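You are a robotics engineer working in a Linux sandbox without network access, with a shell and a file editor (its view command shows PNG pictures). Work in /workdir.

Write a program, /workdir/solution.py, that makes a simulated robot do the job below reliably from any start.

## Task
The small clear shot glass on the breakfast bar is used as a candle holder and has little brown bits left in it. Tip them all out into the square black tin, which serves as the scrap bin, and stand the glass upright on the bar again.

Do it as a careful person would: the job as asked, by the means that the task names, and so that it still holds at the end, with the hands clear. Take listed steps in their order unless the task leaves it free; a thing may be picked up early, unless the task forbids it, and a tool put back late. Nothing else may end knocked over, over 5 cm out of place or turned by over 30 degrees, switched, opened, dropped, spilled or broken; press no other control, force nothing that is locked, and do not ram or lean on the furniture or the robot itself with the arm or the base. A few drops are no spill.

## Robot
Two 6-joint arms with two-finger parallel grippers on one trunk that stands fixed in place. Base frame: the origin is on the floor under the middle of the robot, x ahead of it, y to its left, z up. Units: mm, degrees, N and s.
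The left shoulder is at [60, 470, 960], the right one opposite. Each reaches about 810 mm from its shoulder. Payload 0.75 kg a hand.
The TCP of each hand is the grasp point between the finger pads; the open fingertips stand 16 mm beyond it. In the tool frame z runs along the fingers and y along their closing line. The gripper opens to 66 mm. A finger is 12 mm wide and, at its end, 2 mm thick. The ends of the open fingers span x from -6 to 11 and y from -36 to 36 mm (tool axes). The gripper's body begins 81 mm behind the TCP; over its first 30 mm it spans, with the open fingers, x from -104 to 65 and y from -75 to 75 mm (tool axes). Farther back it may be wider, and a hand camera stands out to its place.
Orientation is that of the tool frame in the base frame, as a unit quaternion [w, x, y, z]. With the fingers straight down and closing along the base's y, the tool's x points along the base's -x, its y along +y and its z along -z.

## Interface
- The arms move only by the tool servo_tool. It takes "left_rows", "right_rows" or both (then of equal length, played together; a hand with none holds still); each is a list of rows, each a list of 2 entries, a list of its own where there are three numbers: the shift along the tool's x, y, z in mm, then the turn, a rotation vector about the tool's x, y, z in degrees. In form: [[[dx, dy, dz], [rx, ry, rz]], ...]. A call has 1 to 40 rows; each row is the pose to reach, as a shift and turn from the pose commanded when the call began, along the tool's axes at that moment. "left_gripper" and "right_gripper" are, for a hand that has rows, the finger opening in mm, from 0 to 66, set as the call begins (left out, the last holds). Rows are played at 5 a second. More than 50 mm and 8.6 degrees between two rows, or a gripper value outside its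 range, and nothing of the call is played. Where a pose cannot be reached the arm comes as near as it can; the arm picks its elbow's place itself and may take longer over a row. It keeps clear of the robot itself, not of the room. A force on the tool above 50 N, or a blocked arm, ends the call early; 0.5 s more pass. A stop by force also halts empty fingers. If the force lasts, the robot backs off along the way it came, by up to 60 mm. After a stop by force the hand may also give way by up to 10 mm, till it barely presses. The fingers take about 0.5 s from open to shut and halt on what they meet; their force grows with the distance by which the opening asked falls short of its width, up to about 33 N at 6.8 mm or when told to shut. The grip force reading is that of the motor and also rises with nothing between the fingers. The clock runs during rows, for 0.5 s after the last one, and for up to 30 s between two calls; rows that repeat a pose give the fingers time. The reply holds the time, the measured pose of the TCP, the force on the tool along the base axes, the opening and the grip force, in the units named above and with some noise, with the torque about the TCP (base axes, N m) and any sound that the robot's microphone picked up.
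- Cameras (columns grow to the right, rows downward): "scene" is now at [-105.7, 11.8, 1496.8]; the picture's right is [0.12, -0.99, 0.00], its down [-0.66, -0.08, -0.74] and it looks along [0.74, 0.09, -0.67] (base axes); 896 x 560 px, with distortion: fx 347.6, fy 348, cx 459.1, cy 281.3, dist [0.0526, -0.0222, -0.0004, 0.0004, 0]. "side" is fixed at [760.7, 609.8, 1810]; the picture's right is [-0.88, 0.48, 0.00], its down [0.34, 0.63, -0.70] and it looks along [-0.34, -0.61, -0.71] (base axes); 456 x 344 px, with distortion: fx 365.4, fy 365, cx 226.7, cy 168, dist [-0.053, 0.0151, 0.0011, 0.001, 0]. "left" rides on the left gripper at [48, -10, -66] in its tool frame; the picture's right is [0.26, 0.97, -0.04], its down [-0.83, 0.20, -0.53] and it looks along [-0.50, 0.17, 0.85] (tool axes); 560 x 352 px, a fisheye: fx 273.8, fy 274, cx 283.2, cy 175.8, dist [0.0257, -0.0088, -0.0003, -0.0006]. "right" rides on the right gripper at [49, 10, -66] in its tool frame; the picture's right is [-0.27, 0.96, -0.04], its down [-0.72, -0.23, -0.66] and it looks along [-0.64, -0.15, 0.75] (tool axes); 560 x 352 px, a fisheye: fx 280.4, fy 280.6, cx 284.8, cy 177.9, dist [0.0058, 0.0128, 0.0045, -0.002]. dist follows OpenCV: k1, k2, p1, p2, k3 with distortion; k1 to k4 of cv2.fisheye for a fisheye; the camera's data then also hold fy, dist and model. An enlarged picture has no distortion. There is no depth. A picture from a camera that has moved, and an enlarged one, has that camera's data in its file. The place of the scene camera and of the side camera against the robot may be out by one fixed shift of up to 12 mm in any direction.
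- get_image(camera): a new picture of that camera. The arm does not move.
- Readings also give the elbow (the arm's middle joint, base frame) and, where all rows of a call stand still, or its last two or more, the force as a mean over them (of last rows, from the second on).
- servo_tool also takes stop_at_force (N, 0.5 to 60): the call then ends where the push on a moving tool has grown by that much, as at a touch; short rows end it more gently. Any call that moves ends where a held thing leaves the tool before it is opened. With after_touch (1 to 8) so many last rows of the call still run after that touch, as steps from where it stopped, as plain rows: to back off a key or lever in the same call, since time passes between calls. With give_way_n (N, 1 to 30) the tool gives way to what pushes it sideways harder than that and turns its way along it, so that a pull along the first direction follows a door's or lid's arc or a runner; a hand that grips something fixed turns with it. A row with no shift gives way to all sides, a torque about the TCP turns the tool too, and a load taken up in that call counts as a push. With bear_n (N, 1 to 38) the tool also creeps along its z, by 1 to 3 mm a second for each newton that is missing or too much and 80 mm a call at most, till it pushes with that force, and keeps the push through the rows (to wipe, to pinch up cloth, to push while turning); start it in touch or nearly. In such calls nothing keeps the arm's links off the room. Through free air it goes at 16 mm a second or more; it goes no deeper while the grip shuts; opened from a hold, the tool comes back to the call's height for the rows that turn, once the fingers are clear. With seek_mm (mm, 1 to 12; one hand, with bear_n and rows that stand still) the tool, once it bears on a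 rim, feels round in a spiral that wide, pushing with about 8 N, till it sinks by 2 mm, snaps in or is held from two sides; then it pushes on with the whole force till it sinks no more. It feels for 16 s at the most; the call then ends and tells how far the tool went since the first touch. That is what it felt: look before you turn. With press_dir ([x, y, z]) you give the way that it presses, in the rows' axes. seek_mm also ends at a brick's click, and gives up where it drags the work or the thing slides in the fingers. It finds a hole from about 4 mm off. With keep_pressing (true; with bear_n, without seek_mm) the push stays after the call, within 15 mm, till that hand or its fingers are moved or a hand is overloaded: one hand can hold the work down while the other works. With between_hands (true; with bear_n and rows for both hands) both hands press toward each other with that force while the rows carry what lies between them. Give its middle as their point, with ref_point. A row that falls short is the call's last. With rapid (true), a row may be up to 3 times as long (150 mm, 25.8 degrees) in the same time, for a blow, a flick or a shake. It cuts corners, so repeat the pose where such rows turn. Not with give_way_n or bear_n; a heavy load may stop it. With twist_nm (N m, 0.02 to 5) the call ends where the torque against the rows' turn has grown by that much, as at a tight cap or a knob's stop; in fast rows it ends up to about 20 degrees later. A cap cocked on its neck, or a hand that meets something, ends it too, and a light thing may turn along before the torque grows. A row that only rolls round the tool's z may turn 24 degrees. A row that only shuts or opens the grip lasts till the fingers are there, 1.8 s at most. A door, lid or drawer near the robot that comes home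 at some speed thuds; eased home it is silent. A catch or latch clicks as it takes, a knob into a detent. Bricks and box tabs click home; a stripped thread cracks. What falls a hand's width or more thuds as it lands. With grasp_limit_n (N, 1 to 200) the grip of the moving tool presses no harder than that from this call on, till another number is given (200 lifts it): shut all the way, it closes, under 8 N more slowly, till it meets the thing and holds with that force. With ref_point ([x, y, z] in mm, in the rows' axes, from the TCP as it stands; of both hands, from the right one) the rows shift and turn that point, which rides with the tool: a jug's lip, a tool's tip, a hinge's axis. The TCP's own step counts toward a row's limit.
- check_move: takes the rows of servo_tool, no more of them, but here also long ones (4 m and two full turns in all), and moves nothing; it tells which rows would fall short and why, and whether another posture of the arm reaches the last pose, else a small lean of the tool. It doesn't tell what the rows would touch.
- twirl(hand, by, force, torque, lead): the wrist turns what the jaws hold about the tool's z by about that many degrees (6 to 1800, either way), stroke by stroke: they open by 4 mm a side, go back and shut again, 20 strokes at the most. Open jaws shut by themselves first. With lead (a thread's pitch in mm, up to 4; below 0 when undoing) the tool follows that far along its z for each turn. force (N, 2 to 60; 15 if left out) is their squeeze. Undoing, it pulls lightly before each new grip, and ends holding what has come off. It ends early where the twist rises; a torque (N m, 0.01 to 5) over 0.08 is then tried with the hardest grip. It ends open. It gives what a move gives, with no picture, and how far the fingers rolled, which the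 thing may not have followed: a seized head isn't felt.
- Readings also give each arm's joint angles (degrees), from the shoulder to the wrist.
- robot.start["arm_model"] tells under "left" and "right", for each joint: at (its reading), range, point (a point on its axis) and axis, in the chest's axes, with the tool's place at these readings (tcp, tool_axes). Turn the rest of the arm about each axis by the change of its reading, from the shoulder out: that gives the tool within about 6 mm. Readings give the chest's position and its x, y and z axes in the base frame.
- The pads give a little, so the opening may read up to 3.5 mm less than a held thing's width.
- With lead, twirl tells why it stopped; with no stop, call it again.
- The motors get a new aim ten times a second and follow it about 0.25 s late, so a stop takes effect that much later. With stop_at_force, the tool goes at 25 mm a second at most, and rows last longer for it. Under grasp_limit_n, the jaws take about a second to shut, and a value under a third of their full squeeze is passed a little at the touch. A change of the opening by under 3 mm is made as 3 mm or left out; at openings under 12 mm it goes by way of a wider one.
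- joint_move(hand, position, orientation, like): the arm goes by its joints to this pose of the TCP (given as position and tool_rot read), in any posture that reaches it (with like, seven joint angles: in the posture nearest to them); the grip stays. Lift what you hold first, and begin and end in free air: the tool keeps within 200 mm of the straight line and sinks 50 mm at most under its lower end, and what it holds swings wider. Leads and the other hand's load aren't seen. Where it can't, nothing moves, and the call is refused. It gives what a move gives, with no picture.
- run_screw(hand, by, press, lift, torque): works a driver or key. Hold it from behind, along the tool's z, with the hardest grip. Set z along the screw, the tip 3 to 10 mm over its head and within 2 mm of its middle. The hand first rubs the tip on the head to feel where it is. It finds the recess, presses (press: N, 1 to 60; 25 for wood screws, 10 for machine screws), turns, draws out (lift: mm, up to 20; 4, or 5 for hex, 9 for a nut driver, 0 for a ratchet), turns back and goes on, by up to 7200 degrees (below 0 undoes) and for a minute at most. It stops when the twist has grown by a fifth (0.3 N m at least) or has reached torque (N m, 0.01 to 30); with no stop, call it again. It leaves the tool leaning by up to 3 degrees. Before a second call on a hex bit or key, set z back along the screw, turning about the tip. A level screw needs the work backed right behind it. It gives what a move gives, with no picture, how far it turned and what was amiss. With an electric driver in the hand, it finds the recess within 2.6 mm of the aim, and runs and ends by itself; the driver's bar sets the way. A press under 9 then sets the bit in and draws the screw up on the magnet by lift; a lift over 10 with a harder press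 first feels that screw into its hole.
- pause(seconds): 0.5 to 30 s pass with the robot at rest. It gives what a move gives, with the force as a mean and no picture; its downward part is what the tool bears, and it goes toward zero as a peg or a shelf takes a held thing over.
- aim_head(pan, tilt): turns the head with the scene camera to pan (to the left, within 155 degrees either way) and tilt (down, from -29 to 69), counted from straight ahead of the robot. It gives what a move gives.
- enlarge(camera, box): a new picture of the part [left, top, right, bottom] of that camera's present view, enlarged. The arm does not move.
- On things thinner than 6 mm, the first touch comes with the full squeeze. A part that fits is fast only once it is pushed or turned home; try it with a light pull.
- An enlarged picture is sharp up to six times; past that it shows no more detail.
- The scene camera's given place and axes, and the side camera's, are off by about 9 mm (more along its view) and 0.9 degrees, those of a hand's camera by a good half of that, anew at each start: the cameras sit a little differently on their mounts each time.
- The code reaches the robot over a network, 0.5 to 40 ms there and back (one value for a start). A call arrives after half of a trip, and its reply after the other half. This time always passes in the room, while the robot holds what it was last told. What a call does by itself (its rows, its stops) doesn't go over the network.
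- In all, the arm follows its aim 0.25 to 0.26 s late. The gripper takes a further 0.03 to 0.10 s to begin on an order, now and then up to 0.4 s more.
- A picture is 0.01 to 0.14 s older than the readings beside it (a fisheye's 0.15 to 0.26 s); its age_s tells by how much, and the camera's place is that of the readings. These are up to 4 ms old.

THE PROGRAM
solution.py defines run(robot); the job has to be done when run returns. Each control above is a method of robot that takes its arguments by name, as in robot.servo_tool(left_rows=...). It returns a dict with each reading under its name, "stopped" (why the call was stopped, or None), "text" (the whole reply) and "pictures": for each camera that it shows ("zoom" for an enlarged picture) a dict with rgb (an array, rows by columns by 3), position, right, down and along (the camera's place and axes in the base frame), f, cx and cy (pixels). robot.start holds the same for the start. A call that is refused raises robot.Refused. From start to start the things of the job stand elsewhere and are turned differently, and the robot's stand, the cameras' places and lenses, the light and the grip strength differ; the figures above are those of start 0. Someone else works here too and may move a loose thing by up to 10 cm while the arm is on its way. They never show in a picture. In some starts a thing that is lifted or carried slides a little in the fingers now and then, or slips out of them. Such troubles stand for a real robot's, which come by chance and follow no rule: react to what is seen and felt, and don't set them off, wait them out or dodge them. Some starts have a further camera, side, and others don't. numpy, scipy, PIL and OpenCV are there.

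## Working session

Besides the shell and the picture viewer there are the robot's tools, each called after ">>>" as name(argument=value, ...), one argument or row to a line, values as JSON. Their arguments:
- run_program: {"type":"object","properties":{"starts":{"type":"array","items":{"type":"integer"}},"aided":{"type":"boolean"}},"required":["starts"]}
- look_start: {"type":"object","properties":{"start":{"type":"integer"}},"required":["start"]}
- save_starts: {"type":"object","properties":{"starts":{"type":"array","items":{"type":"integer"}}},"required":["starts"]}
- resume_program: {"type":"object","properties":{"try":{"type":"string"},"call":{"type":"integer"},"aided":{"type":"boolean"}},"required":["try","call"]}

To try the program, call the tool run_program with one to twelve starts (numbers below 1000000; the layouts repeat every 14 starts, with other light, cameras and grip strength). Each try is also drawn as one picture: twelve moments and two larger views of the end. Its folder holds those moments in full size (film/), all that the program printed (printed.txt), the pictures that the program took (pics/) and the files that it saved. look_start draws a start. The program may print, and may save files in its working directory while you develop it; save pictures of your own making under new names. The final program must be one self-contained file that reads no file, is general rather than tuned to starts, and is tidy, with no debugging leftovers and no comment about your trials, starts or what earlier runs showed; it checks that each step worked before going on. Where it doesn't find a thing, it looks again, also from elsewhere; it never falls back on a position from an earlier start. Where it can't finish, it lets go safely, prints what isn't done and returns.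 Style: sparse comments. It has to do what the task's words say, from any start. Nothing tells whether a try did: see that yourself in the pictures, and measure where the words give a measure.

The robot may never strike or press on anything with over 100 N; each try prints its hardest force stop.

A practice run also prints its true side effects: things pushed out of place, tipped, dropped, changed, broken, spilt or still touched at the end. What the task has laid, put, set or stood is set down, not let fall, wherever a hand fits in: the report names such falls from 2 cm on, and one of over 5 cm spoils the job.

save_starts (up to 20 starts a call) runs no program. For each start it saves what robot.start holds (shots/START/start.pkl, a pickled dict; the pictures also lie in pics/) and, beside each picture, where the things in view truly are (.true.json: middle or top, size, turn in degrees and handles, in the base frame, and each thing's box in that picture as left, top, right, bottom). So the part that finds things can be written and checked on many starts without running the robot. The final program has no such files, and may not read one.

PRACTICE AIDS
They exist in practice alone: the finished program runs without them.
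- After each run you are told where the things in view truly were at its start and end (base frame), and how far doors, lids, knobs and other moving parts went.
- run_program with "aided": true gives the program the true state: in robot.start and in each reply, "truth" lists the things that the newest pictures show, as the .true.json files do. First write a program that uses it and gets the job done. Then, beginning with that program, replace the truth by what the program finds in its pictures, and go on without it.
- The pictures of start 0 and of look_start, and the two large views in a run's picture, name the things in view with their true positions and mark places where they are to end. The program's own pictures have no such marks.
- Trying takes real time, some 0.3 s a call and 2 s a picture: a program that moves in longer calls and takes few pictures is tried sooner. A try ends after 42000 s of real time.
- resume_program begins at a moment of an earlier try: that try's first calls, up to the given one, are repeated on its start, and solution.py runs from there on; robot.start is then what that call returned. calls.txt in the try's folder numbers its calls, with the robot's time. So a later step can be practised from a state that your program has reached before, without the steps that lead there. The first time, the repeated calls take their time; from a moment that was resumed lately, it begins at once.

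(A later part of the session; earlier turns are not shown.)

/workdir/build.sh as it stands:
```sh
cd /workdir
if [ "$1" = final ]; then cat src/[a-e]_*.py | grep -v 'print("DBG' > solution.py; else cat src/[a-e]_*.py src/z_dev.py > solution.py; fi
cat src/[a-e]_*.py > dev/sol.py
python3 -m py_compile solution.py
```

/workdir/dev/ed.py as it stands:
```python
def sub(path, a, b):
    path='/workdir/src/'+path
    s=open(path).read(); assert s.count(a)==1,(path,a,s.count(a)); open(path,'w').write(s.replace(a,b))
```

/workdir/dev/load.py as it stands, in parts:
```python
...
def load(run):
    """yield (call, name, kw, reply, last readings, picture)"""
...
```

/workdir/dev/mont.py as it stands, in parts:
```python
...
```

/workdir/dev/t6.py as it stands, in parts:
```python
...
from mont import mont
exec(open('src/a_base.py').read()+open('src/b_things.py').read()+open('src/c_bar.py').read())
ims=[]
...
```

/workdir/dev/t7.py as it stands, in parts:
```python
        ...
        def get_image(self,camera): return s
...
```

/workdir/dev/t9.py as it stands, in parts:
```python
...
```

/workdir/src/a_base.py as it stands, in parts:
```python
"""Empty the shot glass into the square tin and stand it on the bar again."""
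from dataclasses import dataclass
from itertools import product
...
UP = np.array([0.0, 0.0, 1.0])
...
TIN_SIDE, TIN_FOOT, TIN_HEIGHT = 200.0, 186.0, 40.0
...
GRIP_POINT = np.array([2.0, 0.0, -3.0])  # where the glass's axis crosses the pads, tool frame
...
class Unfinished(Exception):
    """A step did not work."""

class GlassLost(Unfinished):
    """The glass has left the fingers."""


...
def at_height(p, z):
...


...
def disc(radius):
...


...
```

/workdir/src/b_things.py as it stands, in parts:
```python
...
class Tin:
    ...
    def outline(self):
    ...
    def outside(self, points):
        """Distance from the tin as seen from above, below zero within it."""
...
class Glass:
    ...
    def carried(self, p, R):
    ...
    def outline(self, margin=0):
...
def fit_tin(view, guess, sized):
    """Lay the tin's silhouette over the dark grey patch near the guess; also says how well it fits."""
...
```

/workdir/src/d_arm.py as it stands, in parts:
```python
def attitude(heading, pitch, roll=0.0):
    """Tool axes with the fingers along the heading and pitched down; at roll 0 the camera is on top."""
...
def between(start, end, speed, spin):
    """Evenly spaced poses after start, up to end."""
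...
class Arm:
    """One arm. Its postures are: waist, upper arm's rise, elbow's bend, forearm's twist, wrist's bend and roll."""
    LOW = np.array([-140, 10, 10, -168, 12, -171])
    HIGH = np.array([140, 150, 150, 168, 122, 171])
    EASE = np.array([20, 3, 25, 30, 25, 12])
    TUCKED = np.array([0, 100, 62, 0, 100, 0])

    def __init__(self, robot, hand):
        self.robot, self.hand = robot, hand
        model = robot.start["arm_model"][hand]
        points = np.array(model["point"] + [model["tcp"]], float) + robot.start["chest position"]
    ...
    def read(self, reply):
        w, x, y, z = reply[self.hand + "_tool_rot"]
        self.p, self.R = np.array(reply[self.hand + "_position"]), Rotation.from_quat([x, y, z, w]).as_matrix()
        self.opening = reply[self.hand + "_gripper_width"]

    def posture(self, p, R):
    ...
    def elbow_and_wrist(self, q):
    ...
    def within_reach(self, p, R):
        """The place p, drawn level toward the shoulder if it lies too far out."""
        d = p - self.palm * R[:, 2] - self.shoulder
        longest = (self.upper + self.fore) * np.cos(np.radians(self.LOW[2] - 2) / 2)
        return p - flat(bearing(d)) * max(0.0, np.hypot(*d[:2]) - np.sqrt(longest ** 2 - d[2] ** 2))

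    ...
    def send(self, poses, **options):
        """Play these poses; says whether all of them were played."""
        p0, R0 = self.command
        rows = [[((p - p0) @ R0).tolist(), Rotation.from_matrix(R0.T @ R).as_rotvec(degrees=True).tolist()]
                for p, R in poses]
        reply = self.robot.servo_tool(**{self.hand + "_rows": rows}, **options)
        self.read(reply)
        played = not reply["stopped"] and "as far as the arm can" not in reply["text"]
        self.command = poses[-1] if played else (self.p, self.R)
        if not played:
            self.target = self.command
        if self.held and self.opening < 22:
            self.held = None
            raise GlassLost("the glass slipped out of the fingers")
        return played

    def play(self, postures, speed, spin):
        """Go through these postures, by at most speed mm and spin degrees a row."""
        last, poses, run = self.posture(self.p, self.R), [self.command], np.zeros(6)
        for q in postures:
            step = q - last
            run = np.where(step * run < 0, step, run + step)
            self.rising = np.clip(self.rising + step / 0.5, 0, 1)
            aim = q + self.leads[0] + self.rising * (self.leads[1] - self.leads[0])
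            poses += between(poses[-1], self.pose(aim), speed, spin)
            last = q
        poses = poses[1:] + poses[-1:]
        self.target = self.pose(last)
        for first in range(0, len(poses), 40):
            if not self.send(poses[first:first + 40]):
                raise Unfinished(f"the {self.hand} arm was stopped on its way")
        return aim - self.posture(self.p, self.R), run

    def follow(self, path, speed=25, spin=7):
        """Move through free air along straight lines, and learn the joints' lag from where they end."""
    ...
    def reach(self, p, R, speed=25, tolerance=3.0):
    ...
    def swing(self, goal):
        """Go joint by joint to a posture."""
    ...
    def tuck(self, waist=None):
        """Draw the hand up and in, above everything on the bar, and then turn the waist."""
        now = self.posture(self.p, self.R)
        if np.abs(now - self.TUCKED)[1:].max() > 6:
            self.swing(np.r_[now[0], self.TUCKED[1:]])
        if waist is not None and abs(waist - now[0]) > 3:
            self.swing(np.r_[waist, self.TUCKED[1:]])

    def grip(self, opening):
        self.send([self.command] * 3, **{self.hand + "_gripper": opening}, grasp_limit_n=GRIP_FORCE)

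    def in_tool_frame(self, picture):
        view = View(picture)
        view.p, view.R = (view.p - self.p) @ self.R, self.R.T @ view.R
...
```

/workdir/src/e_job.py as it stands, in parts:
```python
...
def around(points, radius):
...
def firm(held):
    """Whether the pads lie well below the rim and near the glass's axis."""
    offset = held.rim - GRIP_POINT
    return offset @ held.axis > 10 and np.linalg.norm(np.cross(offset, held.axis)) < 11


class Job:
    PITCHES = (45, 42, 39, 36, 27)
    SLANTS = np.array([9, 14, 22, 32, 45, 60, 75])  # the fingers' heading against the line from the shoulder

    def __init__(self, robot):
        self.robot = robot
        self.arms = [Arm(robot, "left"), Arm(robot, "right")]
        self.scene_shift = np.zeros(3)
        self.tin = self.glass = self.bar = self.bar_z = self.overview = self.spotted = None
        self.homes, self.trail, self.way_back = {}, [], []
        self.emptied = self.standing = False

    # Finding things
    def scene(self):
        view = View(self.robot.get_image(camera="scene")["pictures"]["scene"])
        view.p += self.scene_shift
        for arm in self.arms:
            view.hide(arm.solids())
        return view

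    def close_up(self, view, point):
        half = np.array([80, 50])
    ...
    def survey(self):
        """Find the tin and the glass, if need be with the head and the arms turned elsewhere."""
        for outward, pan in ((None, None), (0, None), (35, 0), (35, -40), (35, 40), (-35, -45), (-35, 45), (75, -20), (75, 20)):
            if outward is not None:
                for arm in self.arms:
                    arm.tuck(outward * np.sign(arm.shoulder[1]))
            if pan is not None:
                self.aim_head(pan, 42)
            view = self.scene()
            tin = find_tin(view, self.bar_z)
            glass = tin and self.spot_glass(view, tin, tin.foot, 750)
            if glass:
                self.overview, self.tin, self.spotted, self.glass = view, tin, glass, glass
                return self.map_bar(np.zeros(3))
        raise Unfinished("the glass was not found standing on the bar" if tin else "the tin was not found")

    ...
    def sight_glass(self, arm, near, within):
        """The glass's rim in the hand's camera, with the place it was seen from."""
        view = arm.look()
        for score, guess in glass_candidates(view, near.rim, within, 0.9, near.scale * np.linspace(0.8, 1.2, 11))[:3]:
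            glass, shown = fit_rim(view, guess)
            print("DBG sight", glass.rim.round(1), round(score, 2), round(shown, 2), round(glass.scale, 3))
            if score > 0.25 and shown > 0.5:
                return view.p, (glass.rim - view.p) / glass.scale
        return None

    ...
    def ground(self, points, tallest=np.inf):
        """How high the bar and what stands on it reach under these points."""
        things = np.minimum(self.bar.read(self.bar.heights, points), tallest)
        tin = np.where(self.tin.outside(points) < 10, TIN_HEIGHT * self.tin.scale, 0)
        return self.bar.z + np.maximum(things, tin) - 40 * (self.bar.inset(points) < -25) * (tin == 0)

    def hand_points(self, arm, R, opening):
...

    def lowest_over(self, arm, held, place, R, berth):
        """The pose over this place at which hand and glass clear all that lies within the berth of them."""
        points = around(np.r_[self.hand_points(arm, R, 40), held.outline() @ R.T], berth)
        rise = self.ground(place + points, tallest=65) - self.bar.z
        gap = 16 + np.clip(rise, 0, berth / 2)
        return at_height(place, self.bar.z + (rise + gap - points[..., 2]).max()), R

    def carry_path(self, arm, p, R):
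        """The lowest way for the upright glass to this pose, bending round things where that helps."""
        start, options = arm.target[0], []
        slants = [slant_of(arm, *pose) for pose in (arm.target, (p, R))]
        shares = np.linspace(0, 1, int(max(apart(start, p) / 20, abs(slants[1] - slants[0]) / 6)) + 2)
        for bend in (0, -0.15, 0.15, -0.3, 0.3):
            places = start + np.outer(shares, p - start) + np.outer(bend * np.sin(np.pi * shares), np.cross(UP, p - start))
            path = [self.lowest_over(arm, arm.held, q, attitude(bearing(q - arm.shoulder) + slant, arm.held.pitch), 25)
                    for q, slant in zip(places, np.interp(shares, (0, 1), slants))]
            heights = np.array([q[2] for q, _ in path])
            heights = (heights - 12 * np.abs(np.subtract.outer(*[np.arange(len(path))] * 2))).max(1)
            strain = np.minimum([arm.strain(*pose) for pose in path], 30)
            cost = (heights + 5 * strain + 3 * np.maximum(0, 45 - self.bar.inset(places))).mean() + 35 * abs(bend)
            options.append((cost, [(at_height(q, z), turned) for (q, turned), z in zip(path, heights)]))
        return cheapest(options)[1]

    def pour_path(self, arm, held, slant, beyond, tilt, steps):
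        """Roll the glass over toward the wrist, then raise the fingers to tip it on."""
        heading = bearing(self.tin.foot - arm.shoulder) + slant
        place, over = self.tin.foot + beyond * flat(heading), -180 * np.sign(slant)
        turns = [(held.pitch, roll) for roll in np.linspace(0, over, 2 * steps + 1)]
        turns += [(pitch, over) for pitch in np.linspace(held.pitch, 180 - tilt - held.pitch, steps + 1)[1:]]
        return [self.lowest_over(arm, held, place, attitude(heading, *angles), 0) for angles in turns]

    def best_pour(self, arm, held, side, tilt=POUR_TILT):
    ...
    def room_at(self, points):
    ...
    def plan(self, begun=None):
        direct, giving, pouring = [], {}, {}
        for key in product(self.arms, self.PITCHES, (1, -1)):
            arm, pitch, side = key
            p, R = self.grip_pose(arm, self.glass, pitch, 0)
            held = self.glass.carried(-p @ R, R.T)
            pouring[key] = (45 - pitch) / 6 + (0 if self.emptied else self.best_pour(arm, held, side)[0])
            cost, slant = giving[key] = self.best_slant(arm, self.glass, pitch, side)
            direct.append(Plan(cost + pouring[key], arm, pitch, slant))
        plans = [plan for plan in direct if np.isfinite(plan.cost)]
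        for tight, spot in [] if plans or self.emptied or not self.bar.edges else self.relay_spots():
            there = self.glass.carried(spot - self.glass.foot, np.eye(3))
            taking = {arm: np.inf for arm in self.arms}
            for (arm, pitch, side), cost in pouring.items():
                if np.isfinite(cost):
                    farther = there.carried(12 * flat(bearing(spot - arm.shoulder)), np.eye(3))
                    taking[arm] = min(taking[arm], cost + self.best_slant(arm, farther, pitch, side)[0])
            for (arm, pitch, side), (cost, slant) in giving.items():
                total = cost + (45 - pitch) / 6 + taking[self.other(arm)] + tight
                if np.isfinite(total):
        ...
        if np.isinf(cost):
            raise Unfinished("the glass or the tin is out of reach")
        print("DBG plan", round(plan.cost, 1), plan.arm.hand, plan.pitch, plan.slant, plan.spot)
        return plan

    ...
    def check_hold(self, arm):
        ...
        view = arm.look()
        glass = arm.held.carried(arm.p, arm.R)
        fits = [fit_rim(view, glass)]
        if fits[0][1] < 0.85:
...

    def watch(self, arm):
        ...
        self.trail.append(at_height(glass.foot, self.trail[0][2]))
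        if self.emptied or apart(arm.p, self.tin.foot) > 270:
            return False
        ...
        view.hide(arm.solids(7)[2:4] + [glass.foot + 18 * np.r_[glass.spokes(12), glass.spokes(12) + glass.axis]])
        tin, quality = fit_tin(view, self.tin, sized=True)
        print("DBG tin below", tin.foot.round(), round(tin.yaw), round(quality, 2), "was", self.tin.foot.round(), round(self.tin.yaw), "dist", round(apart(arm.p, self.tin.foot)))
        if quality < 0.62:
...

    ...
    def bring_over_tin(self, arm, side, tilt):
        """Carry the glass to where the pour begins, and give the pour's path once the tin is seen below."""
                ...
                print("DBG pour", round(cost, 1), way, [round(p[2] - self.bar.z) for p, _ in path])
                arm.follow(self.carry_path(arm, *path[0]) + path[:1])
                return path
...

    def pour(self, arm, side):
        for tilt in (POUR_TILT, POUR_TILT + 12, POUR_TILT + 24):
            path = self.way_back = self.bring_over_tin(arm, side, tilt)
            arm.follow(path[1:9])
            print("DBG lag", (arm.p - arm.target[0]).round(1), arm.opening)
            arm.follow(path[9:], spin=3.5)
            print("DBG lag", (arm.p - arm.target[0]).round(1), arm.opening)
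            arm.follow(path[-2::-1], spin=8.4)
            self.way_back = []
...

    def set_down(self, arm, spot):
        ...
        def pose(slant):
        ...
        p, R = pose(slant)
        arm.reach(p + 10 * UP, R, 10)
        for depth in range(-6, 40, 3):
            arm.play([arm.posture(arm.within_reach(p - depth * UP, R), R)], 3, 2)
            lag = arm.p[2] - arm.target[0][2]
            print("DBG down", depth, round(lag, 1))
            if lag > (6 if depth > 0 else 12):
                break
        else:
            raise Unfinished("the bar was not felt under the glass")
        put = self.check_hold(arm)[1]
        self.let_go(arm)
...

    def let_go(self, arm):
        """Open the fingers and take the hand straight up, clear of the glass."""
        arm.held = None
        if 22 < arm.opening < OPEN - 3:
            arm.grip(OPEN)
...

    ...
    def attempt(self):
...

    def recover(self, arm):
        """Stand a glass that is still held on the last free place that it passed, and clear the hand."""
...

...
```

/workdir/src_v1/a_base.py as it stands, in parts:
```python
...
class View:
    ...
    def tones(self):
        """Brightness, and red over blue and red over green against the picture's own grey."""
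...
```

```bash
cd /workdir && python3 - <<'E'
import sys; sys.path.insert(0,'dev')
from ed import sub
sub('d_arm.py','LOW = np.array([-140, 10, 10,','LOW = np.array([-140, 10, 17,')
sub('d_arm.py','self.LOW[2] - 2) / 2)','self.LOW[2] - 1) / 2)')
sub('d_arm.py','''            poses += between(poses[-1], self.pose(aim), speed, spin)
''','''            aim[2] = max(aim[2], self.LOW[2] - 3)  # a straight elbow could fold the wrong way
            poses += between(poses[-1], self.pose(aim), speed, spin)
''')
sub('d_arm.py','''        self.opening = reply[self.hand + "_gripper_width"]
''','''        self.opening, self.elbow = reply[self.hand + "_gripper_width"], np.array(reply[self.hand + "_elbow"])
''')
sub('d_arm.py','''        now = self.posture(self.p, self.R)
        if np.abs(now - self.TUCKED)[1:].max() > 6:
            self.swing(np.r_[now[0], self.TUCKED[1:]])
''','''        now = self.posture(self.p, self.R)
        tucked = np.r_[now[0], self.TUCKED[1:]]
        if self.elbow[2] < self.elbow_and_wrist(now)[0][2] - 25:
            p, R = self.pose(tucked)
            self.read(self.robot.joint_move(hand=self.hand, position=p.tolist(),
                                            orientation=np.roll(Rotation.from_matrix(R).as_quat(), 1).tolist(),
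                                            like=[-now[0], -21, 0, 73, 0, 100, 0]))
            self.command = self.target = (self.p, self.R)
        elif np.abs(now - tucked).max() > 6:
            self.swing(tucked)
''')
sub('e_job.py','if score > 0.25 and shown > 0.5:','if score > 0.1 and shown > 0.5 and score + shown > 0.9:')
sub('e_job.py','self.overview = self.spotted = None','self.overview = self.spotted = self.own_pixels = None')
sub('e_job.py','''        self.standing = False
        self.trail =''','''        self.standing, self.own_pixels = False, True
        self.trail =''')
sub('e_job.py','''        glass = arm.held.carried(arm.p, arm.R)
        fits =''','''        self.own_pixels &= view.tones[..., 1] < 0.14
        glass = arm.held.carried(arm.p, arm.R)
        fits =''')
sub('e_job.py','''        tin, quality = fit_tin(view, self.tin, sized=True)
''','''        view.hidden |= cv2.dilate(self.own_pixels.astype(np.uint8), disc(2))
        tin, quality = fit_tin(view, self.tin, sized=True)
''')
sub('e_job.py','''        tin = np.where(self.tin.outside(points) < 10, TIN_HEIGHT * self.tin.scale, 0)
''','''        tin = np.interp(self.tin.outside(points), (-45, -30, 10, 11), (0.3, 1, 1, 0)) * TIN_HEIGHT * self.tin.scale
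''')
s=open('src/e_job.py').read()
a=s.index('    def lowest_over('); b=s.index('    def carry_path(')
s=s[:a]+'''    def lowest_over(self, arm, held, place, R, berth):
        """The pose over this place at which hand and glass clear all that lies within the berth of them."""
        points = np.r_[self.hand_points(arm, R, 40), held.outline() @ R.T]
        rise = self.ground(place + around(points, berth), tallest=65).max(0) - self.bar.z
        gap = 16 + np.clip(rise, 0, 10 + 0.06 * np.linalg.norm(points, axis=1))
        return at_height(place, self.bar.z + (rise + gap - points[:, 2]).max()), R

'''+s[b:]
a=s.index('    def recover(')
s=s[:a]+'''    def put_back(self, arm):
        """Stand a glass that is still held on the last free place that it passed."""
        if self.way_back:
            reached = np.argmax([np.trace(R.T @ arm.R) for _, R in self.way_back])
            arm.follow(self.way_back[reached:])
            self.way_back = []
        free = self.trail[:1] + [spot for spot in self.trail if self.room_at(spot) > 45]
        self.set_down(arm, free[-1])

    def clear_hands(self):
        for arm in self.arms:
            if arm.held:
                self.put_back(arm)
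            self.let_go(arm)
            if abs(arm.p[1]) < abs(arm.shoulder[1]) - 60:
                arm.tuck(0)
            elif self.bar:
                arm.tuck()

    def give_up(self, problem):
        for arm in self.arms:
            with suppress(Exception):
                if arm.held:
                    self.lower(arm, at_height(arm.p, self.bar.z - (arm.R @ arm.held.foot)[2]), arm.R)
            with suppress(Exception):
                self.let_go(arm)
        left = ["the bits are not all in the tin"] * (not self.emptied)
        left += ["the glass is not standing on the bar"] * (not self.standing)
        print(f"Not done: {' and '.join(left)} ({problem}).")

    def do(self):
        problem = "no attempt got through"
        for _ in range(12):
            try:
                self.clear_hands()
                if not (self.emptied and self.standing):
                    self.attempt()
            except Exception as error:
                print("DBG PROBLEM", repr(error), "" if isinstance(error, Unfinished) else __import__("traceback").format_exc())
                problem = error
                if not isinstance(error, Hopeless):
                    continue
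            if self.emptied and self.standing or isinstance(problem, Hopeless):
                break
        if self.emptied and self.standing:
            print("Done: the bits are in the tin and the glass stands on the bar.")
        else:
            self.give_up(problem)


def run(robot):
    Job(robot).do()
'''
open('src/e_job.py','w').write(s)
sub('a_base.py','''class GlassLost(Unfinished):
    """The glass has left the fingers."""''','''class Hopeless(Unfinished):
    """Another attempt would not help."""''')
sub('a_base.py','from dataclasses','from contextlib import suppress\nfrom dataclasses')
sub('d_arm.py','raise GlassLost(','raise Unfinished(')
sub('e_job.py','raise Unfinished("the glass was not found standing','raise Hopeless("the glass was not found standing')
sub('e_job.py','raise Unfinished("the glass or the tin is out','raise Hopeless("the glass or the tin is out')
sub('e_job.py','''        return [self.lowest_over(arm, held, place, attitude(heading, *angles), 0) for angles in turns]
''','''        path = [self.lowest_over(arm, held, place, attitude(heading, *angles), 8) for angles in turns]
        heights = ndimage.maximum_filter1d([max(p[2], self.bar.z + 84) for p, _ in path], 3 if steps > 3 else 1)
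        return [(at_height(p, z), R) for (p, R), z in zip(path, heights)]
''')
sub('e_job.py','''            path = self.way_back = self.bring_over_tin(arm, side, tilt)
            arm.follow(path[1:9])
''','''            path = self.bring_over_tin(arm, side, tilt)
            self.way_back = [(at_height(p, max(p[2] + 12, path[-1][0][2])), R) for p, R in path[::-1]]
            arm.reach(*path[0], tolerance=6)
            arm.follow(path[1:9])
''')
sub('e_job.py','arm.follow(path[-2::-1], spin=8.4)','arm.follow(self.way_back, spin=8.4)')
sub('e_job.py','arm.follow(self.carry_path(arm, *path[0]) + path[:1])','arm.follow(self.carry_path(arm, *path[0]))')
sub('e_job.py','''            heights = np.array([q[2] for q, _ in path])
''','''            heights = np.maximum([q[2] for q, _ in path], self.bar.z + 98 * (self.tin.outside(places) < 0))
''')
sub('e_job.py','''        arm.reach(p + 10 * UP, R, 10)
        for depth in range(-6, 40, 3):
            arm.play([arm.posture(arm.within_reach(p - depth * UP, R), R)], 3, 2)
            lag = arm.p[2] - arm.target[0][2]
            print("DBG down", depth, round(lag, 1))
            if lag > (6 if depth > 0 else 12):
                break
        else:
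            raise Unfinished("the bar was not felt under the glass")
''','''        arm.reach(p + 10 * UP, R, 10)
        self.lower(arm, p, R)
''')
sub('e_job.py','''    def let_go(self, arm):''','''    def lower(self, arm, p, R):
        """Go down, past p if need be, till the hand stays behind its command because the glass stands."""
        for height in np.arange(arm.p[2] - p[2] - 3, -40, -3):
            arm.play([arm.posture(arm.within_reach(p + height * UP, R), R)], 3, 2)
            print("DBG down", round(height), round(arm.p[2] - arm.target[0][2], 1))
            if arm.p[2] - arm.target[0][2] > (6 if height < -1 else 12):
                return
        raise Unfinished("the bar was not felt under the glass")

    def let_go(self, arm):''')
sub('e_job.py','''        arm.held = None
        if 22 <''','''        arm.held, self.way_back = None, []
        if 22 <''')
sub('e_job.py','''    """Whether the pads lie well below the rim and near the glass's axis."""
    offset = held.rim - GRIP_POINT
    return offset @ held.axis > 10 and''','''    """Whether the pads lie well between rim and foot, and near the glass's axis."""
    offset = held.rim - GRIP_POINT
    return 10 < offset @ held.axis < 36 * held.scale and''')
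sub('e_job.py','''        for arm in self.arms:
            if arm.held:
                self.put_back(arm)
            self.let_go(arm)
''','''        for arm in sorted(self.arms, key=lambda arm: not arm.held):
            if arm.held:
                self.put_back(arm)
            self.let_go(arm)
''')
E
sh build.sh
```

```text
(no output)
```

>>> run_program(
  starts=[11,15,16,22,23,24,25,27,28,29,30,31],
  aided=true,
)

```text
start 11: the program ran to its end; ended at 126 s after 81 calls; force stops 0; side effects: none; picture: runs/012_start11/film.png
truly, at the start (base frame, mm): shot glass middle [770.0, -250.0, 895.0], turned 119.0 degrees; brownie tin middle [465.0, 15.0, 888.0], turned -14.0 degrees; coffee mill crank middle [457.0, 413.0, 927.0], turned to 0.0 degrees (shut 0.0, open 360.0); grounds drawer middle [534.0, 326.0, 889.0], slid to 0.0 (shut 0.0, open 72.0)
truly, at the end (base frame, mm): shot glass middle [770.0, -253.0, 895.0], turned 118.0 degrees; brownie tin middle [465.0, 15.0, 888.0], turned -14.0 degrees; coffee mill crank middle [457.0, 413.0, 927.0], turned to 0.0 degrees (shut 0.0, open 360.0); grounds drawer middle [534.0, 326.0, 889.0], slid to 0.0 (shut 0.0, open 72.0)
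truly, parts that move: coffee mill crank turns from 0 (shut) to 360 (open) degrees: 0 at the start, 0 to 0 on the way, 0 at the end; grounds drawer slides from 0 (shut) to 72 (open) mm: 0 at the start, 0 to 0 on the way, 0 at the end
Done: the bits are in the tin and the glass stands on the bar.

start 15: the program ran to its end; ended at 191 s after 153 calls; force stops 0; side effects: shot glass tipped; something was spilt; picture: runs/012_start15/film.png
truly, at the start (base frame, mm): shot glass middle [729.0, -227.0, 889.0], turned 104.0 degrees; brownie tin middle [695.0, 172.0, 882.0], turned 20.0 degrees
truly, at the end (base frame, mm): shot glass middle [716.0, 21.0, 882.0], turned 88.0 degrees; brownie tin middle [695.0, 172.0, 882.0], turned 20.0 degrees
truly, parts that move: grounds drawer slides from 0 (shut) to 71 (open) mm: 0 at the start, 0 to 0 on the way, 0 at the end
Not done: the bits are not all in the tin and the glass is not standing on the bar (the glass was not found standing on the bar).

start 16: the program ran to its end; ended at 107 s after 68 calls; force stops 0; side effects: none; picture: runs/012_start16/film.png
truly, at the start (base frame, mm): shot glass middle [661.0, -147.0, 951.0], turned -27.0 degrees; brownie tin middle [371.0, 165.0, 943.0], turned 104.0 degrees; coffee mill crank middle [367.0, 583.0, 985.0], turned to 0.0 degrees (shut 0.0, open 360.0); grounds drawer middle [450.0, 491.0, 945.0], slid to 0.0 (shut 0.0, open 77.0); bean ramekin middle [522.0, 283.0, 946.0], turned -39.0 degrees; apple middle [619.0, 622.0, 966.0], turned -41.0 degrees; water jug middle [667.0, 342.0, 997.0], turned 174.0 degrees; fruit bowl middle [660.0, 634.0, 959.0], turned -44.0 degrees
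truly, at the end (base frame, mm): shot glass middle [664.0, -149.0, 951.0], turned -29.0 degrees; brownie tin middle [371.0, 165.0, 943.0], turned 104.0 degrees; coffee mill crank middle [367.0, 583.0, 985.0], turned to 0.0 degrees (shut 0.0, open 360.0); grounds drawer middle [450.0, 491.0, 945.0], slid to 0.0 (shut 0.0, open 77.0); apple middle [619.0, 622.0, 966.0], turned -41.0 degrees
truly, parts that move: coffee mill crank turns from 0 (shut) to 360 (open) degrees: 0 at the start, 0 to 0 on the way, 0 at the end; grounds drawer slides from 0 (shut) to 77 (open) mm: 0 at the start, 0 to 0 on the way, 0 at the end
Done: the bits are in the tin and the glass stands on the bar.

start 22: the program ran to its end; ended at 115 s after 75 calls; force stops 0; side effects: none; picture: runs/012_start22/film.png
truly, at the start (base frame, mm): shot glass middle [727.0, -199.0, 904.0], turned -72.0 degrees; brownie tin middle [524.0, -22.0, 897.0], turned -42.0 degrees; coffee mill crank middle [485.0, 446.0, 936.0], turned to 0.0 degrees (shut 0.0, open 360.0); grounds drawer middle [557.0, 355.0, 898.0], slid to 0.0 (shut 0.0, open 72.0)
truly, at the end (base frame, mm): shot glass middle [728.0, -199.0, 904.0], turned -74.0 degrees; brownie tin middle [506.0, -7.0, 897.0], turned -39.0 degrees; coffee mill crank middle [485.0, 446.0, 936.0], turned to 0.0 degrees (shut 0.0, open 360.0); grounds drawer middle [557.0, 355.0, 898.0], slid to 0.0 (shut 0.0, open 72.0)
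truly, parts that move: coffee mill crank turns from 0 (shut) to 360 (open) degrees: 0 at the start, 0 to 0 on the way, 0 at the end; grounds drawer slides from 0 (shut) to 72 (open) mm: 0 at the start, 0 to 0 on the way, 0 at the end
Done: the bits are in the tin and the glass stands on the bar.

start 23: the program ran to its end; ended at 99 s after 60 calls; force stops 0; side effects: none; picture: runs/012_start23/film.png
truly, at the start (base frame, mm): shot glass middle [427.0, -673.0, 884.0], turned -116.0 degrees; brownie tin middle [400.0, -426.0, 877.0], turned 40.0 degrees; teaspoon middle [558.0, -445.0, 862.0], turned 10.0 degrees; bean ramekin middle [598.0, -329.0, 879.0], turned -36.0 degrees; water jug middle [671.0, -417.0, 926.0], turned 62.0 degrees
truly, at the end (base frame, mm): shot glass middle [435.0, -679.0, 884.0], turned -153.0 degrees; brownie tin middle [400.0, -426.0, 877.0], turned 40.0 degrees
truly, parts that move: grounds drawer slides from 0 (shut) to 70 (open) mm: 0 at the start, 0 to 0 on the way, 0 at the end; coffee mill crank turns from 0 (shut) to 360 (open) degrees: 0 at the start, 0 to 0 on the way, 0 at the end
Done: the bits are in the tin and the glass stands on the bar.

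start 24: the program ran to its end; ended at 97 s after 62 calls; force stops 0; side effects: none; picture: runs/012_start24/film.png
truly, at the start (base frame, mm): shot glass middle [465.0, -692.0, 864.0], turned -94.0 degrees; brownie tin middle [366.0, -445.0, 857.0], turned 4.0 degrees; teaspoon middle [520.0, -445.0, 842.0], turned 33.0 degrees
truly, at the end (base frame, mm): shot glass middle [470.0, -693.0, 864.0], turned -79.0 degrees; brownie tin middle [366.0, -445.0, 857.0], turned 4.0 degrees
truly, parts that move: grounds drawer slides from 0 (shut) to 69 (open) mm: 0 at the start, 0 to 0 on the way, 0 at the end; coffee mill crank turns from 0 (shut) to 360 (open) degrees: 0 at the start, 0 to 0 on the way, 0 at the end
Done: the bits are in the tin and the glass stands on the bar.

start 25: the program ran to its end; ended at 121 s after 79 calls; force stops 0; side effects: none; picture: runs/012_start25/film.png
truly, at the start (base frame, mm): shot glass middle [770.0, -250.0, 895.0], turned 119.0 degrees; brownie tin middle [465.0, 15.0, 888.0], turned -14.0 degrees; coffee mill crank middle [457.0, 413.0, 927.0], turned to 0.0 degrees (shut 0.0, open 360.0); grounds drawer middle [534.0, 326.0, 889.0], slid to 0.0 (shut 0.0, open 72.0)
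truly, at the end (base frame, mm): shot glass middle [771.0, -249.0, 895.0], turned 119.0 degrees; brownie tin middle [465.0, 15.0, 888.0], turned -14.0 degrees; coffee mill crank middle [457.0, 413.0, 927.0], turned to 0.0 degrees (shut 0.0, open 360.0); grounds drawer middle [534.0, 326.0, 889.0], slid to 0.0 (shut 0.0, open 72.0)
truly, parts that move: coffee mill crank turns from 0 (shut) to 360 (open) degrees: 0 at the start, 0 to 0 on the way, 0 at the end; grounds drawer slides from 0 (shut) to 72 (open) mm: 0 at the start, 0 to 0 on the way, 0 at the end
Done: the bits are in the tin and the glass stands on the bar.

start 27: the program ran to its end; ended at 99 s after 62 calls; force stops 0; side effects: none; picture: runs/012_start27/film.png
truly, at the start (base frame, mm): shot glass middle [500.0, -535.0, 870.0], turned 2.0 degrees; brownie tin middle [436.0, -326.0, 863.0], turned -36.0 degrees
truly, at the end (base frame, mm): shot glass middle [503.0, -533.0, 870.0], turned 7.0 degrees; brownie tin middle [436.0, -326.0, 863.0], turned -36.0 degrees
truly, parts that move: grounds drawer slides from 0 (shut) to 70 (open) mm: 0 at the start, 0 to 0 on the way, 0 at the end
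Done: the bits are in the tin and the glass stands on the bar.

start 28: the program ran to its end; ended at 112 s after 77 calls; force stops 0; side effects: none; picture: runs/012_start28/film.png
truly, at the start (base frame, mm): shot glass middle [755.0, -309.0, 997.0], turned -163.0 degrees; brownie tin middle [442.0, -69.0, 989.0], turned -11.0 degrees; coffee mill crank middle [340.0, 416.0, 1033.0], turned to 0.0 degrees (shut 0.0, open 360.0); grounds drawer middle [434.0, 327.0, 991.0], slid to 0.0 (shut 0.0, open 80.0); apple middle [599.0, 477.0, 1013.0], turned -38.0 degrees; bean ramekin middle [457.0, 198.0, 992.0], turned -31.0 degrees; fruit bowl middle [641.0, 492.0, 1006.0], turned -40.0 degrees; orange middle [650.0, 535.0, 1016.0]; apple middle [676.0, 466.0, 1011.0], turned -40.0 degrees
truly, at the end (base frame, mm): shot glass middle [757.0, -311.0, 997.0], turned -163.0 degrees; brownie tin middle [442.0, -69.0, 989.0], turned -11.0 degrees; coffee mill crank middle [340.0, 416.0, 1033.0], turned to 0.0 degrees (shut 0.0, open 360.0); grounds drawer middle [434.0, 327.0, 991.0], slid to 0.0 (shut 0.0, open 80.0); apple middle [599.0, 477.0, 1013.0], turned -38.0 degrees; bean ramekin middle [457.0, 198.0, 992.0], turned -31.0 degrees; fruit bowl middle [641.0, 492.0, 1006.0], turned -40.0 degrees; orange middle [650.0, 535.0, 1016.0]; apple middle [676.0, 466.0, 1011.0], turned -40.0 degrees
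truly, parts that move: coffee mill crank turns from 0 (shut) to 360 (open) degrees: 0 at the start, 0 to 0 on the way, 0 at the end; grounds drawer slides from 0 (shut) to 80 (open) mm: 0 at the start, 0 to 0 on the way, 0 at the end
Done: the bits are in the tin and the glass stands on the bar.

start 29: the program ran to its end; ended at 194 s after 129 calls; force stops 0; side effects: none; picture: runs/012_start29/film.png
truly, at the start (base frame, mm): shot glass middle [729.0, -227.0, 889.0], turned 104.0 degrees; brownie tin middle [695.0, 172.0, 882.0], turned 20.0 degrees
truly, at the end (base frame, mm): shot glass middle [635.0, -21.0, 889.0], turned 129.0 degrees; brownie tin middle [695.0, 172.0, 882.0], turned 20.0 degrees
truly, parts that move: grounds drawer slides from 0 (shut) to 71 (open) mm: 0 at the start, 0 to 0 on the way, 0 at the end; coffee mill crank turns from 0 (shut) to 360 (open) degrees: 0 at the start, 0 to 0 on the way, 0 at the end
Done: the bits are in the tin and the glass stands on the bar.

start 30: the program ran to its end; ended at 110 s after 70 calls; force stops 0; side effects: none; picture: runs/012_start30/film.png
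truly, at the start (base frame, mm): shot glass middle [661.0, -147.0, 951.0], turned -27.0 degrees; brownie tin middle [371.0, 165.0, 943.0], turned 104.0 degrees; coffee mill crank middle [367.0, 583.0, 985.0], turned to 0.0 degrees (shut 0.0, open 360.0); grounds drawer middle [450.0, 491.0, 945.0], slid to 0.0 (shut 0.0, open 77.0); bean ramekin middle [522.0, 283.0, 946.0], turned -39.0 degrees; apple middle [619.0, 622.0, 966.0], turned -41.0 degrees; water jug middle [667.0, 342.0, 997.0], turned 174.0 degrees; fruit bowl middle [660.0, 634.0, 959.0], turned -44.0 degrees
truly, at the end (base frame, mm): shot glass middle [663.0, -147.0, 951.0], turned -27.0 degrees; brownie tin middle [371.0, 165.0, 943.0], turned 104.0 degrees; coffee mill crank middle [367.0, 583.0, 985.0], turned to 0.0 degrees (shut 0.0, open 360.0); grounds drawer middle [450.0, 491.0, 945.0], slid to 0.0 (shut 0.0, open 77.0); apple middle [619.0, 622.0, 966.0], turned -41.0 degrees
truly, parts that move: coffee mill crank turns from 0 (shut) to 360 (open) degrees: 0 at the start, 0 to 0 on the way, 0 at the end; grounds drawer slides from 0 (shut) to 77 (open) mm: 0 at the start, 0 to 0 on the way, 0 at the end
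Done: the bits are in the tin and the glass stands on the bar.

start 31: the program ran to its end; ended at 105 s after 70 calls; force stops 0; side effects: none; picture: runs/012_start31/film.png
truly, at the start (base frame, mm): shot glass middle [377.0, -586.0, 973.0], turned 102.0 degrees; brownie tin middle [365.0, -142.0, 966.0], turned -171.0 degrees; teaspoon middle [519.0, -308.0, 949.0], turned 13.0 degrees; bean ramekin middle [552.0, -90.0, 968.0], turned -123.0 degrees
truly, at the end (base frame, mm): shot glass middle [380.0, -586.0, 973.0], turned 103.0 degrees; brownie tin middle [365.0, -142.0, 966.0], turned -171.0 degrees; tealight middle [410.0, -762.0, 953.0], turned -133.0 degrees; orange half middle [590.0, -725.0, 980.0], turned -58.0 degrees; strawberry middle [572.0, -539.0, 965.0], turned -174.0 degrees; strawberry middle [592.0, -562.0, 965.0], turned -102.0 degrees
truly, parts that move: grounds drawer slides from 0 (shut) to 78 (open) mm: 0 at the start, 0 to 0 on the way, 0 at the end; coffee mill crank turns from 0 (shut) to 360 (open) degrees: 0 at the start, 0 to 0 on the way, 0 at the end
Done: the bits are in the tin and the glass stands on the bar.
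```

```bash
cd /workdir && grep -H "PROBLEM\|MOVED\|TEXT" runs/012_*/dbg.txt | cut -c6-210 | awk -F: '{c[$1]++; if (c[$1]<5) print}'; grep "plan" runs/012_start15/dbg.txt;  grep -B26 -m1 PROBLEM runs/012_start15/dbg.txt | grep -v sight| cut -c1-130; echo; grep -v "sight\|pick [1-9]\|spot\|down" runs/012_start22/dbg.txt | cut -c1-135; python3 dev/t9.py 012
```

```text
012_start15/dbg.txt: 95 128.4 TEXT stopped in row 8 (left hand): the held thing left the tool; the commanded pose is now the measured one
012_start15/dbg.txt: 95 128.4 PROBLEM Unfinished('the glass slipped out of the fingers') 
012_start15/dbg.txt:153 190.2 PROBLEM Hopeless('the glass was not found standing on the bar') 
012_start22/dbg.txt: 44  55.4 MOVED brownie tin [524. -22.] [506.  -7.]
  4   8.1 plan 6.4 right 45 22 [593.66368228 -23.35846676 881.93622294]
 11  25.4 plan 10.5 right 45 9 [624.66355565 -25.43170737 853.87267286]
 35  49.3 plan 10.7 right 42 14 [627.84903731 -15.50935326 852.94315038]
 66  87.3 plan 5.9 left 27 14 None
 71 102.7 plan 5.7 left 27 14 None
 66  87.3 spot [635. -21. 905.] 1.0 0.97 0.944
 66  87.3 map tin [704. 166. 853.] 20 0.954 glass [633. -22. 905.] shift [ 34.   8. -29.]
 66  87.3 plan 5.9 left 27 14 None
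 71 102.7    true [631.0, -22.0] [863.0, 915.0] 0
 71 102.7 map tin [706. 174. 857.] 20 0.954 glass [635. -15. 909.] shift [ 36.  15. -25.]
 71 102.7 plan 5.7 left 27 14 None
 75 106.7    true [631.0, -22.0] [863.0, 915.0] 0
 75 106.7 pick 120 glass [634.4 -15.3 910. ] 0.943 miss [  -1.4    1.2 -120.3] lag [ 1.2 -2.   0.8]
 78 108.9    true [631.0, -22.0] [863.0, 915.0] 0
 78 108.9 pick 80 glass [635.1 -15.  909.8] 0.943 miss [  0.1   1.  -79.2] lag [ 0.6 -0.7 -0.9]
 85 115.5    true [631.0, -22.0] [863.0, 915.0] 0
 85 115.5 pick 48 glass [636.4 -14.8 910.6] 0.941 miss [  2.3  -1.  -39.5] lag [-1.   1.2 -7.7]
 88 118.3    true [631.0, -22.0] [863.0, 915.0] 0
 88 118.3 pick 0 glass [637.6 -15.1 910.8] 0.939 miss [1.9 1.1 0.9] lag [-0.7 -1.4 -0.7]
 88 118.3 map tin [709. 173. 858.] 20 0.954 glass [638. -15. 911.] shift [ 39.  15. -24.]
 90 120.8    true [630.0, -23.0] [863.0, 915.0] 0
 90 120.8 hold [ 20.5  -0.6 -11. ] 1.0 35.9 lag [-0.9 -1.5 -3.3] foot 1
 94 125.0    true [632.0, -21.0] [900.0, 953.0] 0
 94 125.0 hold [ 20.5  -0.2 -10.9] 1.0 35.9 lag [-0.6 -0.2 -4.3] foot 38
 94 125.0 tin below [707. 183. 858.] 22 0.0 was [709. 173. 858.] 20 dist 202
 95 128.4 TEXT stopped in row 8 (left hand): the held thing left the tool; the commanded pose is now the measured one
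 95 128.4 PROBLEM Unfinished('the glass slipped out of the fingers') 

  0   0.0    true [727.0, -199.0] [878.0, 930.0] 0
  0   0.0 truetin [524. -22.]
  1   0.0    true [727.0, -199.0] [878.0, 930.0] 0
  2   0.0 map tin [553. -11. 870.] 49 0.956 glass [ 749. -191.  922.] shift [0. 0. 0.]
  2   0.0 plan 4.3 right 39 9 None
  8  20.4 map tin [530. -17. 871.] 49 0.956 glass [ 726. -197.  924.] shift [-23.  -6.   2.]
  8  20.4 plan 2.6 right 39 14 None
 25  37.8 pick 0 glass [ 732.1 -200.4  925.4] 0.957 miss [0.3 3.6 4.1] lag [ 2.2 -5.4 -3. ]
 31  42.6 pick 0 glass [ 732.1 -200.2  925.6] 0.956 miss [-0.1 -0.1 -0. ] lag [0.2 0.3 0.1]
 31  42.6 map tin [536. -20. 873.] 49 0.956 glass [ 732. -200.  926.] shift [-17.  -9.   3.]
 33  44.2 hold [ 16.9   0.4 -16. ] 1.0 34.7 lag [-0.3  0.2 -0.9] foot 1
 38  48.6 hold [ 16.8   0.2 -15.8] 1.0 34.7 lag [-1.2  0.4 -4.5] foot 11
 38  48.6 tin below [509.  93. 873.] 47 0.86 was [536. -20. 873.] 49 dist 265
 40  50.5 hold [ 17.1  -0.2 -15.6] 1.0 34.7 lag [ 0.7 -1.9 -6. ] foot 10
 42  52.9 hold [ 17.1   0.3 -15.7] 1.0 34.7 lag [ 1.7 -4.6 -4.5] foot 38
 42  52.9 tin below [519.  -2. 873.] 49 0.57 was [509.  93. 873.] 47 dist 177
 44  55.4    true [551.0, 39.0] [941.0, 998.0] 5
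 44  55.4 MOVED brownie tin [524. -22.] [506.  -7.]
 44  55.4 hold [ 17.2   0.1 -15.9] 1.0 34.7 lag [-2.5  0.4 -3. ] foot 66
 44  55.4 tin below [499.   5. 873.] 49 0.96 was [509.  93. 873.] 47 dist 73
 46  57.7    true [499.0, 43.0] [941.0, 998.0] 5
 46  57.7 hold [ 17.    0.3 -16.2] 0.98 34.7 lag [-3.8  3.  -0.6] foot 68
 46  57.7 tin below [498.   1. 873.] 48 0.89 was [499.   5. 873.] 49 dist 39
 46  57.7 pour 1.2 [32, 36] [90, 90, 90, 86, 84, 84, 84, 84, 84, 84, 88, 89, 98, 106, 114, 117, 124, 133, 133]
 49  65.5 lag [ 0.  -1.2  2.1] 34.7
 50  73.5 lag [ 1.8 -1.   2.9] 34.7
 53  83.8    true [500.0, 39.0] [975.0, 1032.0] 5
 53  83.8 hold [ 17.3  -0.1 -16. ] 0.95 34.7 lag [-2.3  1.9 -1.9] foot 102
 53  83.8 floor 0.0 [-0.01  0.02  1.  ] [-0.01  0.01  1.  ]
 55  86.0 hold [ 17.1   0.3 -16.1] 1.0 34.7 lag [-1.1  1.9  0.5] foot 69
 57  88.2 hold [ 16.8   0.2 -16. ] 1.0 34.7 lag [ 0.2 -1.5 -3. ] foot 39
 59  90.2 hold [ 17.3   0.1 -15.8] 1.0 34.7 lag [ 0.4 -2.4  1.4] foot 18
 61  91.4 hold [ 16.9   0.4 -16. ] 1.0 34.7 lag [0.6 0.9 1.1] foot 17
 69  99.3 hold [ 17.    0.4 -15.6] 1.0 34.7 lag [0.7 1.8 8.2] foot 0
 75 115.0 PRINT Done: the bits are in the tin and the glass stands on the bar.
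0 60 15 15 [10. 16. 35.] [[39.0, 0.89, 34.71, 22.0, 46.0], [8.0, 0.86, 16.55, 16.0, 38.0], [57.0, 0.79, 15.65, 16.0, 36.0]]
60 110 11 9 [ 9. 21. 37.] [[73.0, 0.96, 36.8, 22.0, 44.0], [73.0, 0.85, 17.0, 30.0, 36.0], [69.0, 0.87, 10.77, 27.0, 32.0]]
110 160 5 5 [10. 16. 17.] [[124.0, 0.77, 17.0, 16.0, 34.0], [159.0, 0.87, 15.03, 23.0, 31.0], [139.0, 0.9, 10.3, 27.0, 30.0]]
160 210 10 5 [13. 22. 27.] [[161.0, 0.81, 27.07, 30.0, 34.0], [203.0, 0.94, 15.56, 29.0, 94.0], [169.0, 0.96, 13.04, 24.0, 31.0]]
210 300 6 3 [ 61. 105. 116.] [[265.0, 0.86, 115.97, 22.0, 38.0], [238.0, 0.75, 60.83, 31.0, 28.0], [214.0, 0.98, 20.88, 30.0, 32.0]]
```

```bash
cd /workdir && cat > dev/replay.py <<'E'
import pickle, sys, numpy as np
run,call,cuts=sys.argv[1],int(sys.argv[2]),eval(sys.argv[3])
log=pickle.load(open(f'runs/{run}/log.pkl','rb'))
name,kw,r=log[call-1]
hand='left' if 'left_rows' in kw else 'right'
for n,k,q in log[call-6:call+1]:
    if 'left_position' in q: print(n,len(k.get(hand+'_rows',[])),q['t'],q[hand+'_position'],q[hand+'_gripper_width'],q[hand+'_finger_force'],q[hand+'_ft_force'],[l for l in q['text'].split('\n') if 'sound' in l or 'heard' in l])
rows=kw[hand+'_rows']
print(len(rows), np.round(rows[-1]))
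open('solution.py','w').write('''
import numpy as np
from scipy.spatial.transform import Rotation as Ro
ROWS,H,cuts=%r,%r,%r
def run(robot):
    poses=[(np.array(a),Ro.from_rotvec(b,degrees=True).as_matrix()) for a,b in ROWS]
    p0,R0=np.zeros(3),np.eye(3)
    for a,b in zip(cuts,cuts[1:]):
        rows=[[((p-p0)@R0).tolist(),Ro.from_matrix(R0.T@R).as_rotvec(degrees=True).tolist()] for p,R in poses[a:b]]
        if not rows: break
        r=robot.servo_tool(**{H+"_rows":rows})
        p0,R0=poses[:b][-1]
        i=robot.get_image(camera=H)
        print(b,r["t"],r["stopped"],r[H+"_position"],r[H+"_gripper_width"],[(o["centre"][:2],o["foot_top_z"],o["tilt"]) for o in i["truth"] if o["name"]=="shot glass" or "tin" in o["name"]])
        if r["stopped"]: break
''' % (rows,hand,cuts))
E
python3 dev/replay.py 012_start15 95 "[0,2,4,6,8,10,12]"
```

```text
servo_tool 6 122.7 [633.9, -13.3, 887.8] 35.9 19.3 [8.1, -9.7, -11.2] []
servo_tool 5 124.2 [636.5, -16.0, 923.9] 35.9 19.2 [-0.8, 1.0, -9.6] []
servo_tool 2 125.0 [637.4, -15.8, 924.6] 35.9 18.9 [22.9, -26.7, -8.5] []
servo_tool 8 128.4 [678.1, 69.5, 958.3] 0.0 25.9 [-9.3, 7.2, -0.3] []
servo_tool 7 130.3 [677.1, 69.7, 996.2] 0.0 25.9 [-1.3, 1.1, -8.0] []
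8 [[ 23. -96. -13.]
 [ 10.  -0.  -5.]]
```

>>> resume_program(
  try="012_start15",
  call=94,
  aided=true,
)

```text
start 15: the program ran to its end; ended at 128 s after 6 calls; force stops 0; side effects: shot glass tipped; something was spilt; picture: runs/013_start15/film.png
truly, at the start (base frame, mm): shot glass middle [729.0, -227.0, 889.0], turned 104.0 degrees; brownie tin middle [695.0, 172.0, 882.0], turned 20.0 degrees
truly, at the end (base frame, mm): shot glass middle [702.0, 13.0, 882.0], turned -103.0 degrees; brownie tin middle [693.0, 178.0, 882.0], turned 18.0 degrees; teaspoon middle [857.0, 9.0, 866.0], turned 23.0 degrees; strawberry middle [910.0, -132.0, 881.0], turned 127.0 degrees; water jug middle [961.0, 17.0, 932.0], turned 102.0 degrees; strawberry middle [902.0, -160.0, 881.0], turned -161.0 degrees; bean ramekin middle [866.0, 243.0, 884.0], turned -51.0 degrees; berry bowl middle [925.0, -152.0, 885.0], turned -89.0 degrees; strawberry middle [938.0, -132.0, 881.0], turned 55.0 degrees; strawberry middle [926.0, -175.0, 881.0], turned -89.0 degrees; strawberry middle [947.0, -158.0, 881.0], turned -17.0 degrees; tealight middle [706.0, -349.0, 870.0], turned 152.0 degrees; grounds drawer middle [940.0, 320.0, 883.0], slid to 0.0 (shut 0.0, open 71.0); orange half middle [939.0, -323.0, 895.0], turned -88.0 degrees
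truly, parts that move: grounds drawer slides from 0 (shut) to 71 (open) mm: 0 at the start, 0 to 0 on the way, 0 at the end
2 126.0 None [645.8, 1.2, 936.4] 35.9 [([640.0, -4.0], [912.0, 965.0], 0), ([695.0, 172.0], [863.0, 901.0], 0)]
4 127.0 None [654.0, 18.7, 954.4] 30.8 [([656.0, 31.0], [859.0, 927.0], 31), ([694.0, 173.0], [863.0, 901.0], 0)]
6 127.9 stopped in row 1 (left hand): the held thing left the tool; the commanded pose is now the measured one [654.5, 20.5, 955.7] 5.9 [([702.0, 13.0], [856.0, 907.0], 86), ([693.0, 178.0], [863.0, 901.0], 0)]
```

```bash
cd /workdir && python3 - <<'E'
import sys; sys.path.insert(0,'dev')
from ed import sub
sub('e_job.py','self.tin.foot) > 270:','self.tin.foot) > 185:')
sub('e_job.py','(-45, -30, 10, 11), (0.3, 1, 1, 0)','(-34, -22, 10, 11), (0.25, 1, 1, 0)')
sub('e_job.py','PITCHES = (45, 42, 39, 36, 27)','PITCHES = {45: 0, 42: 0.5, 39: 1, 36: 1.5, 27: 7}  # with their cost: flatter fingers reach farther but clear less')
sub('e_job.py','pouring[key] = (45 - pitch) / 6 +','pouring[key] = self.PITCHES[pitch] +')
sub('e_job.py','total = cost + (45 - pitch) / 6 +','total = cost + self.PITCHES[pitch] +')
E
sh build.sh; python3 dev/mont.py /tmp/m.png 3 520 330 $(ls runs/013_start15/pics/*left.png | tail -2) $(ls runs/012_start15/pics/*scene.png | tail -9 | head -1) 
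```

```text
(no output)
```

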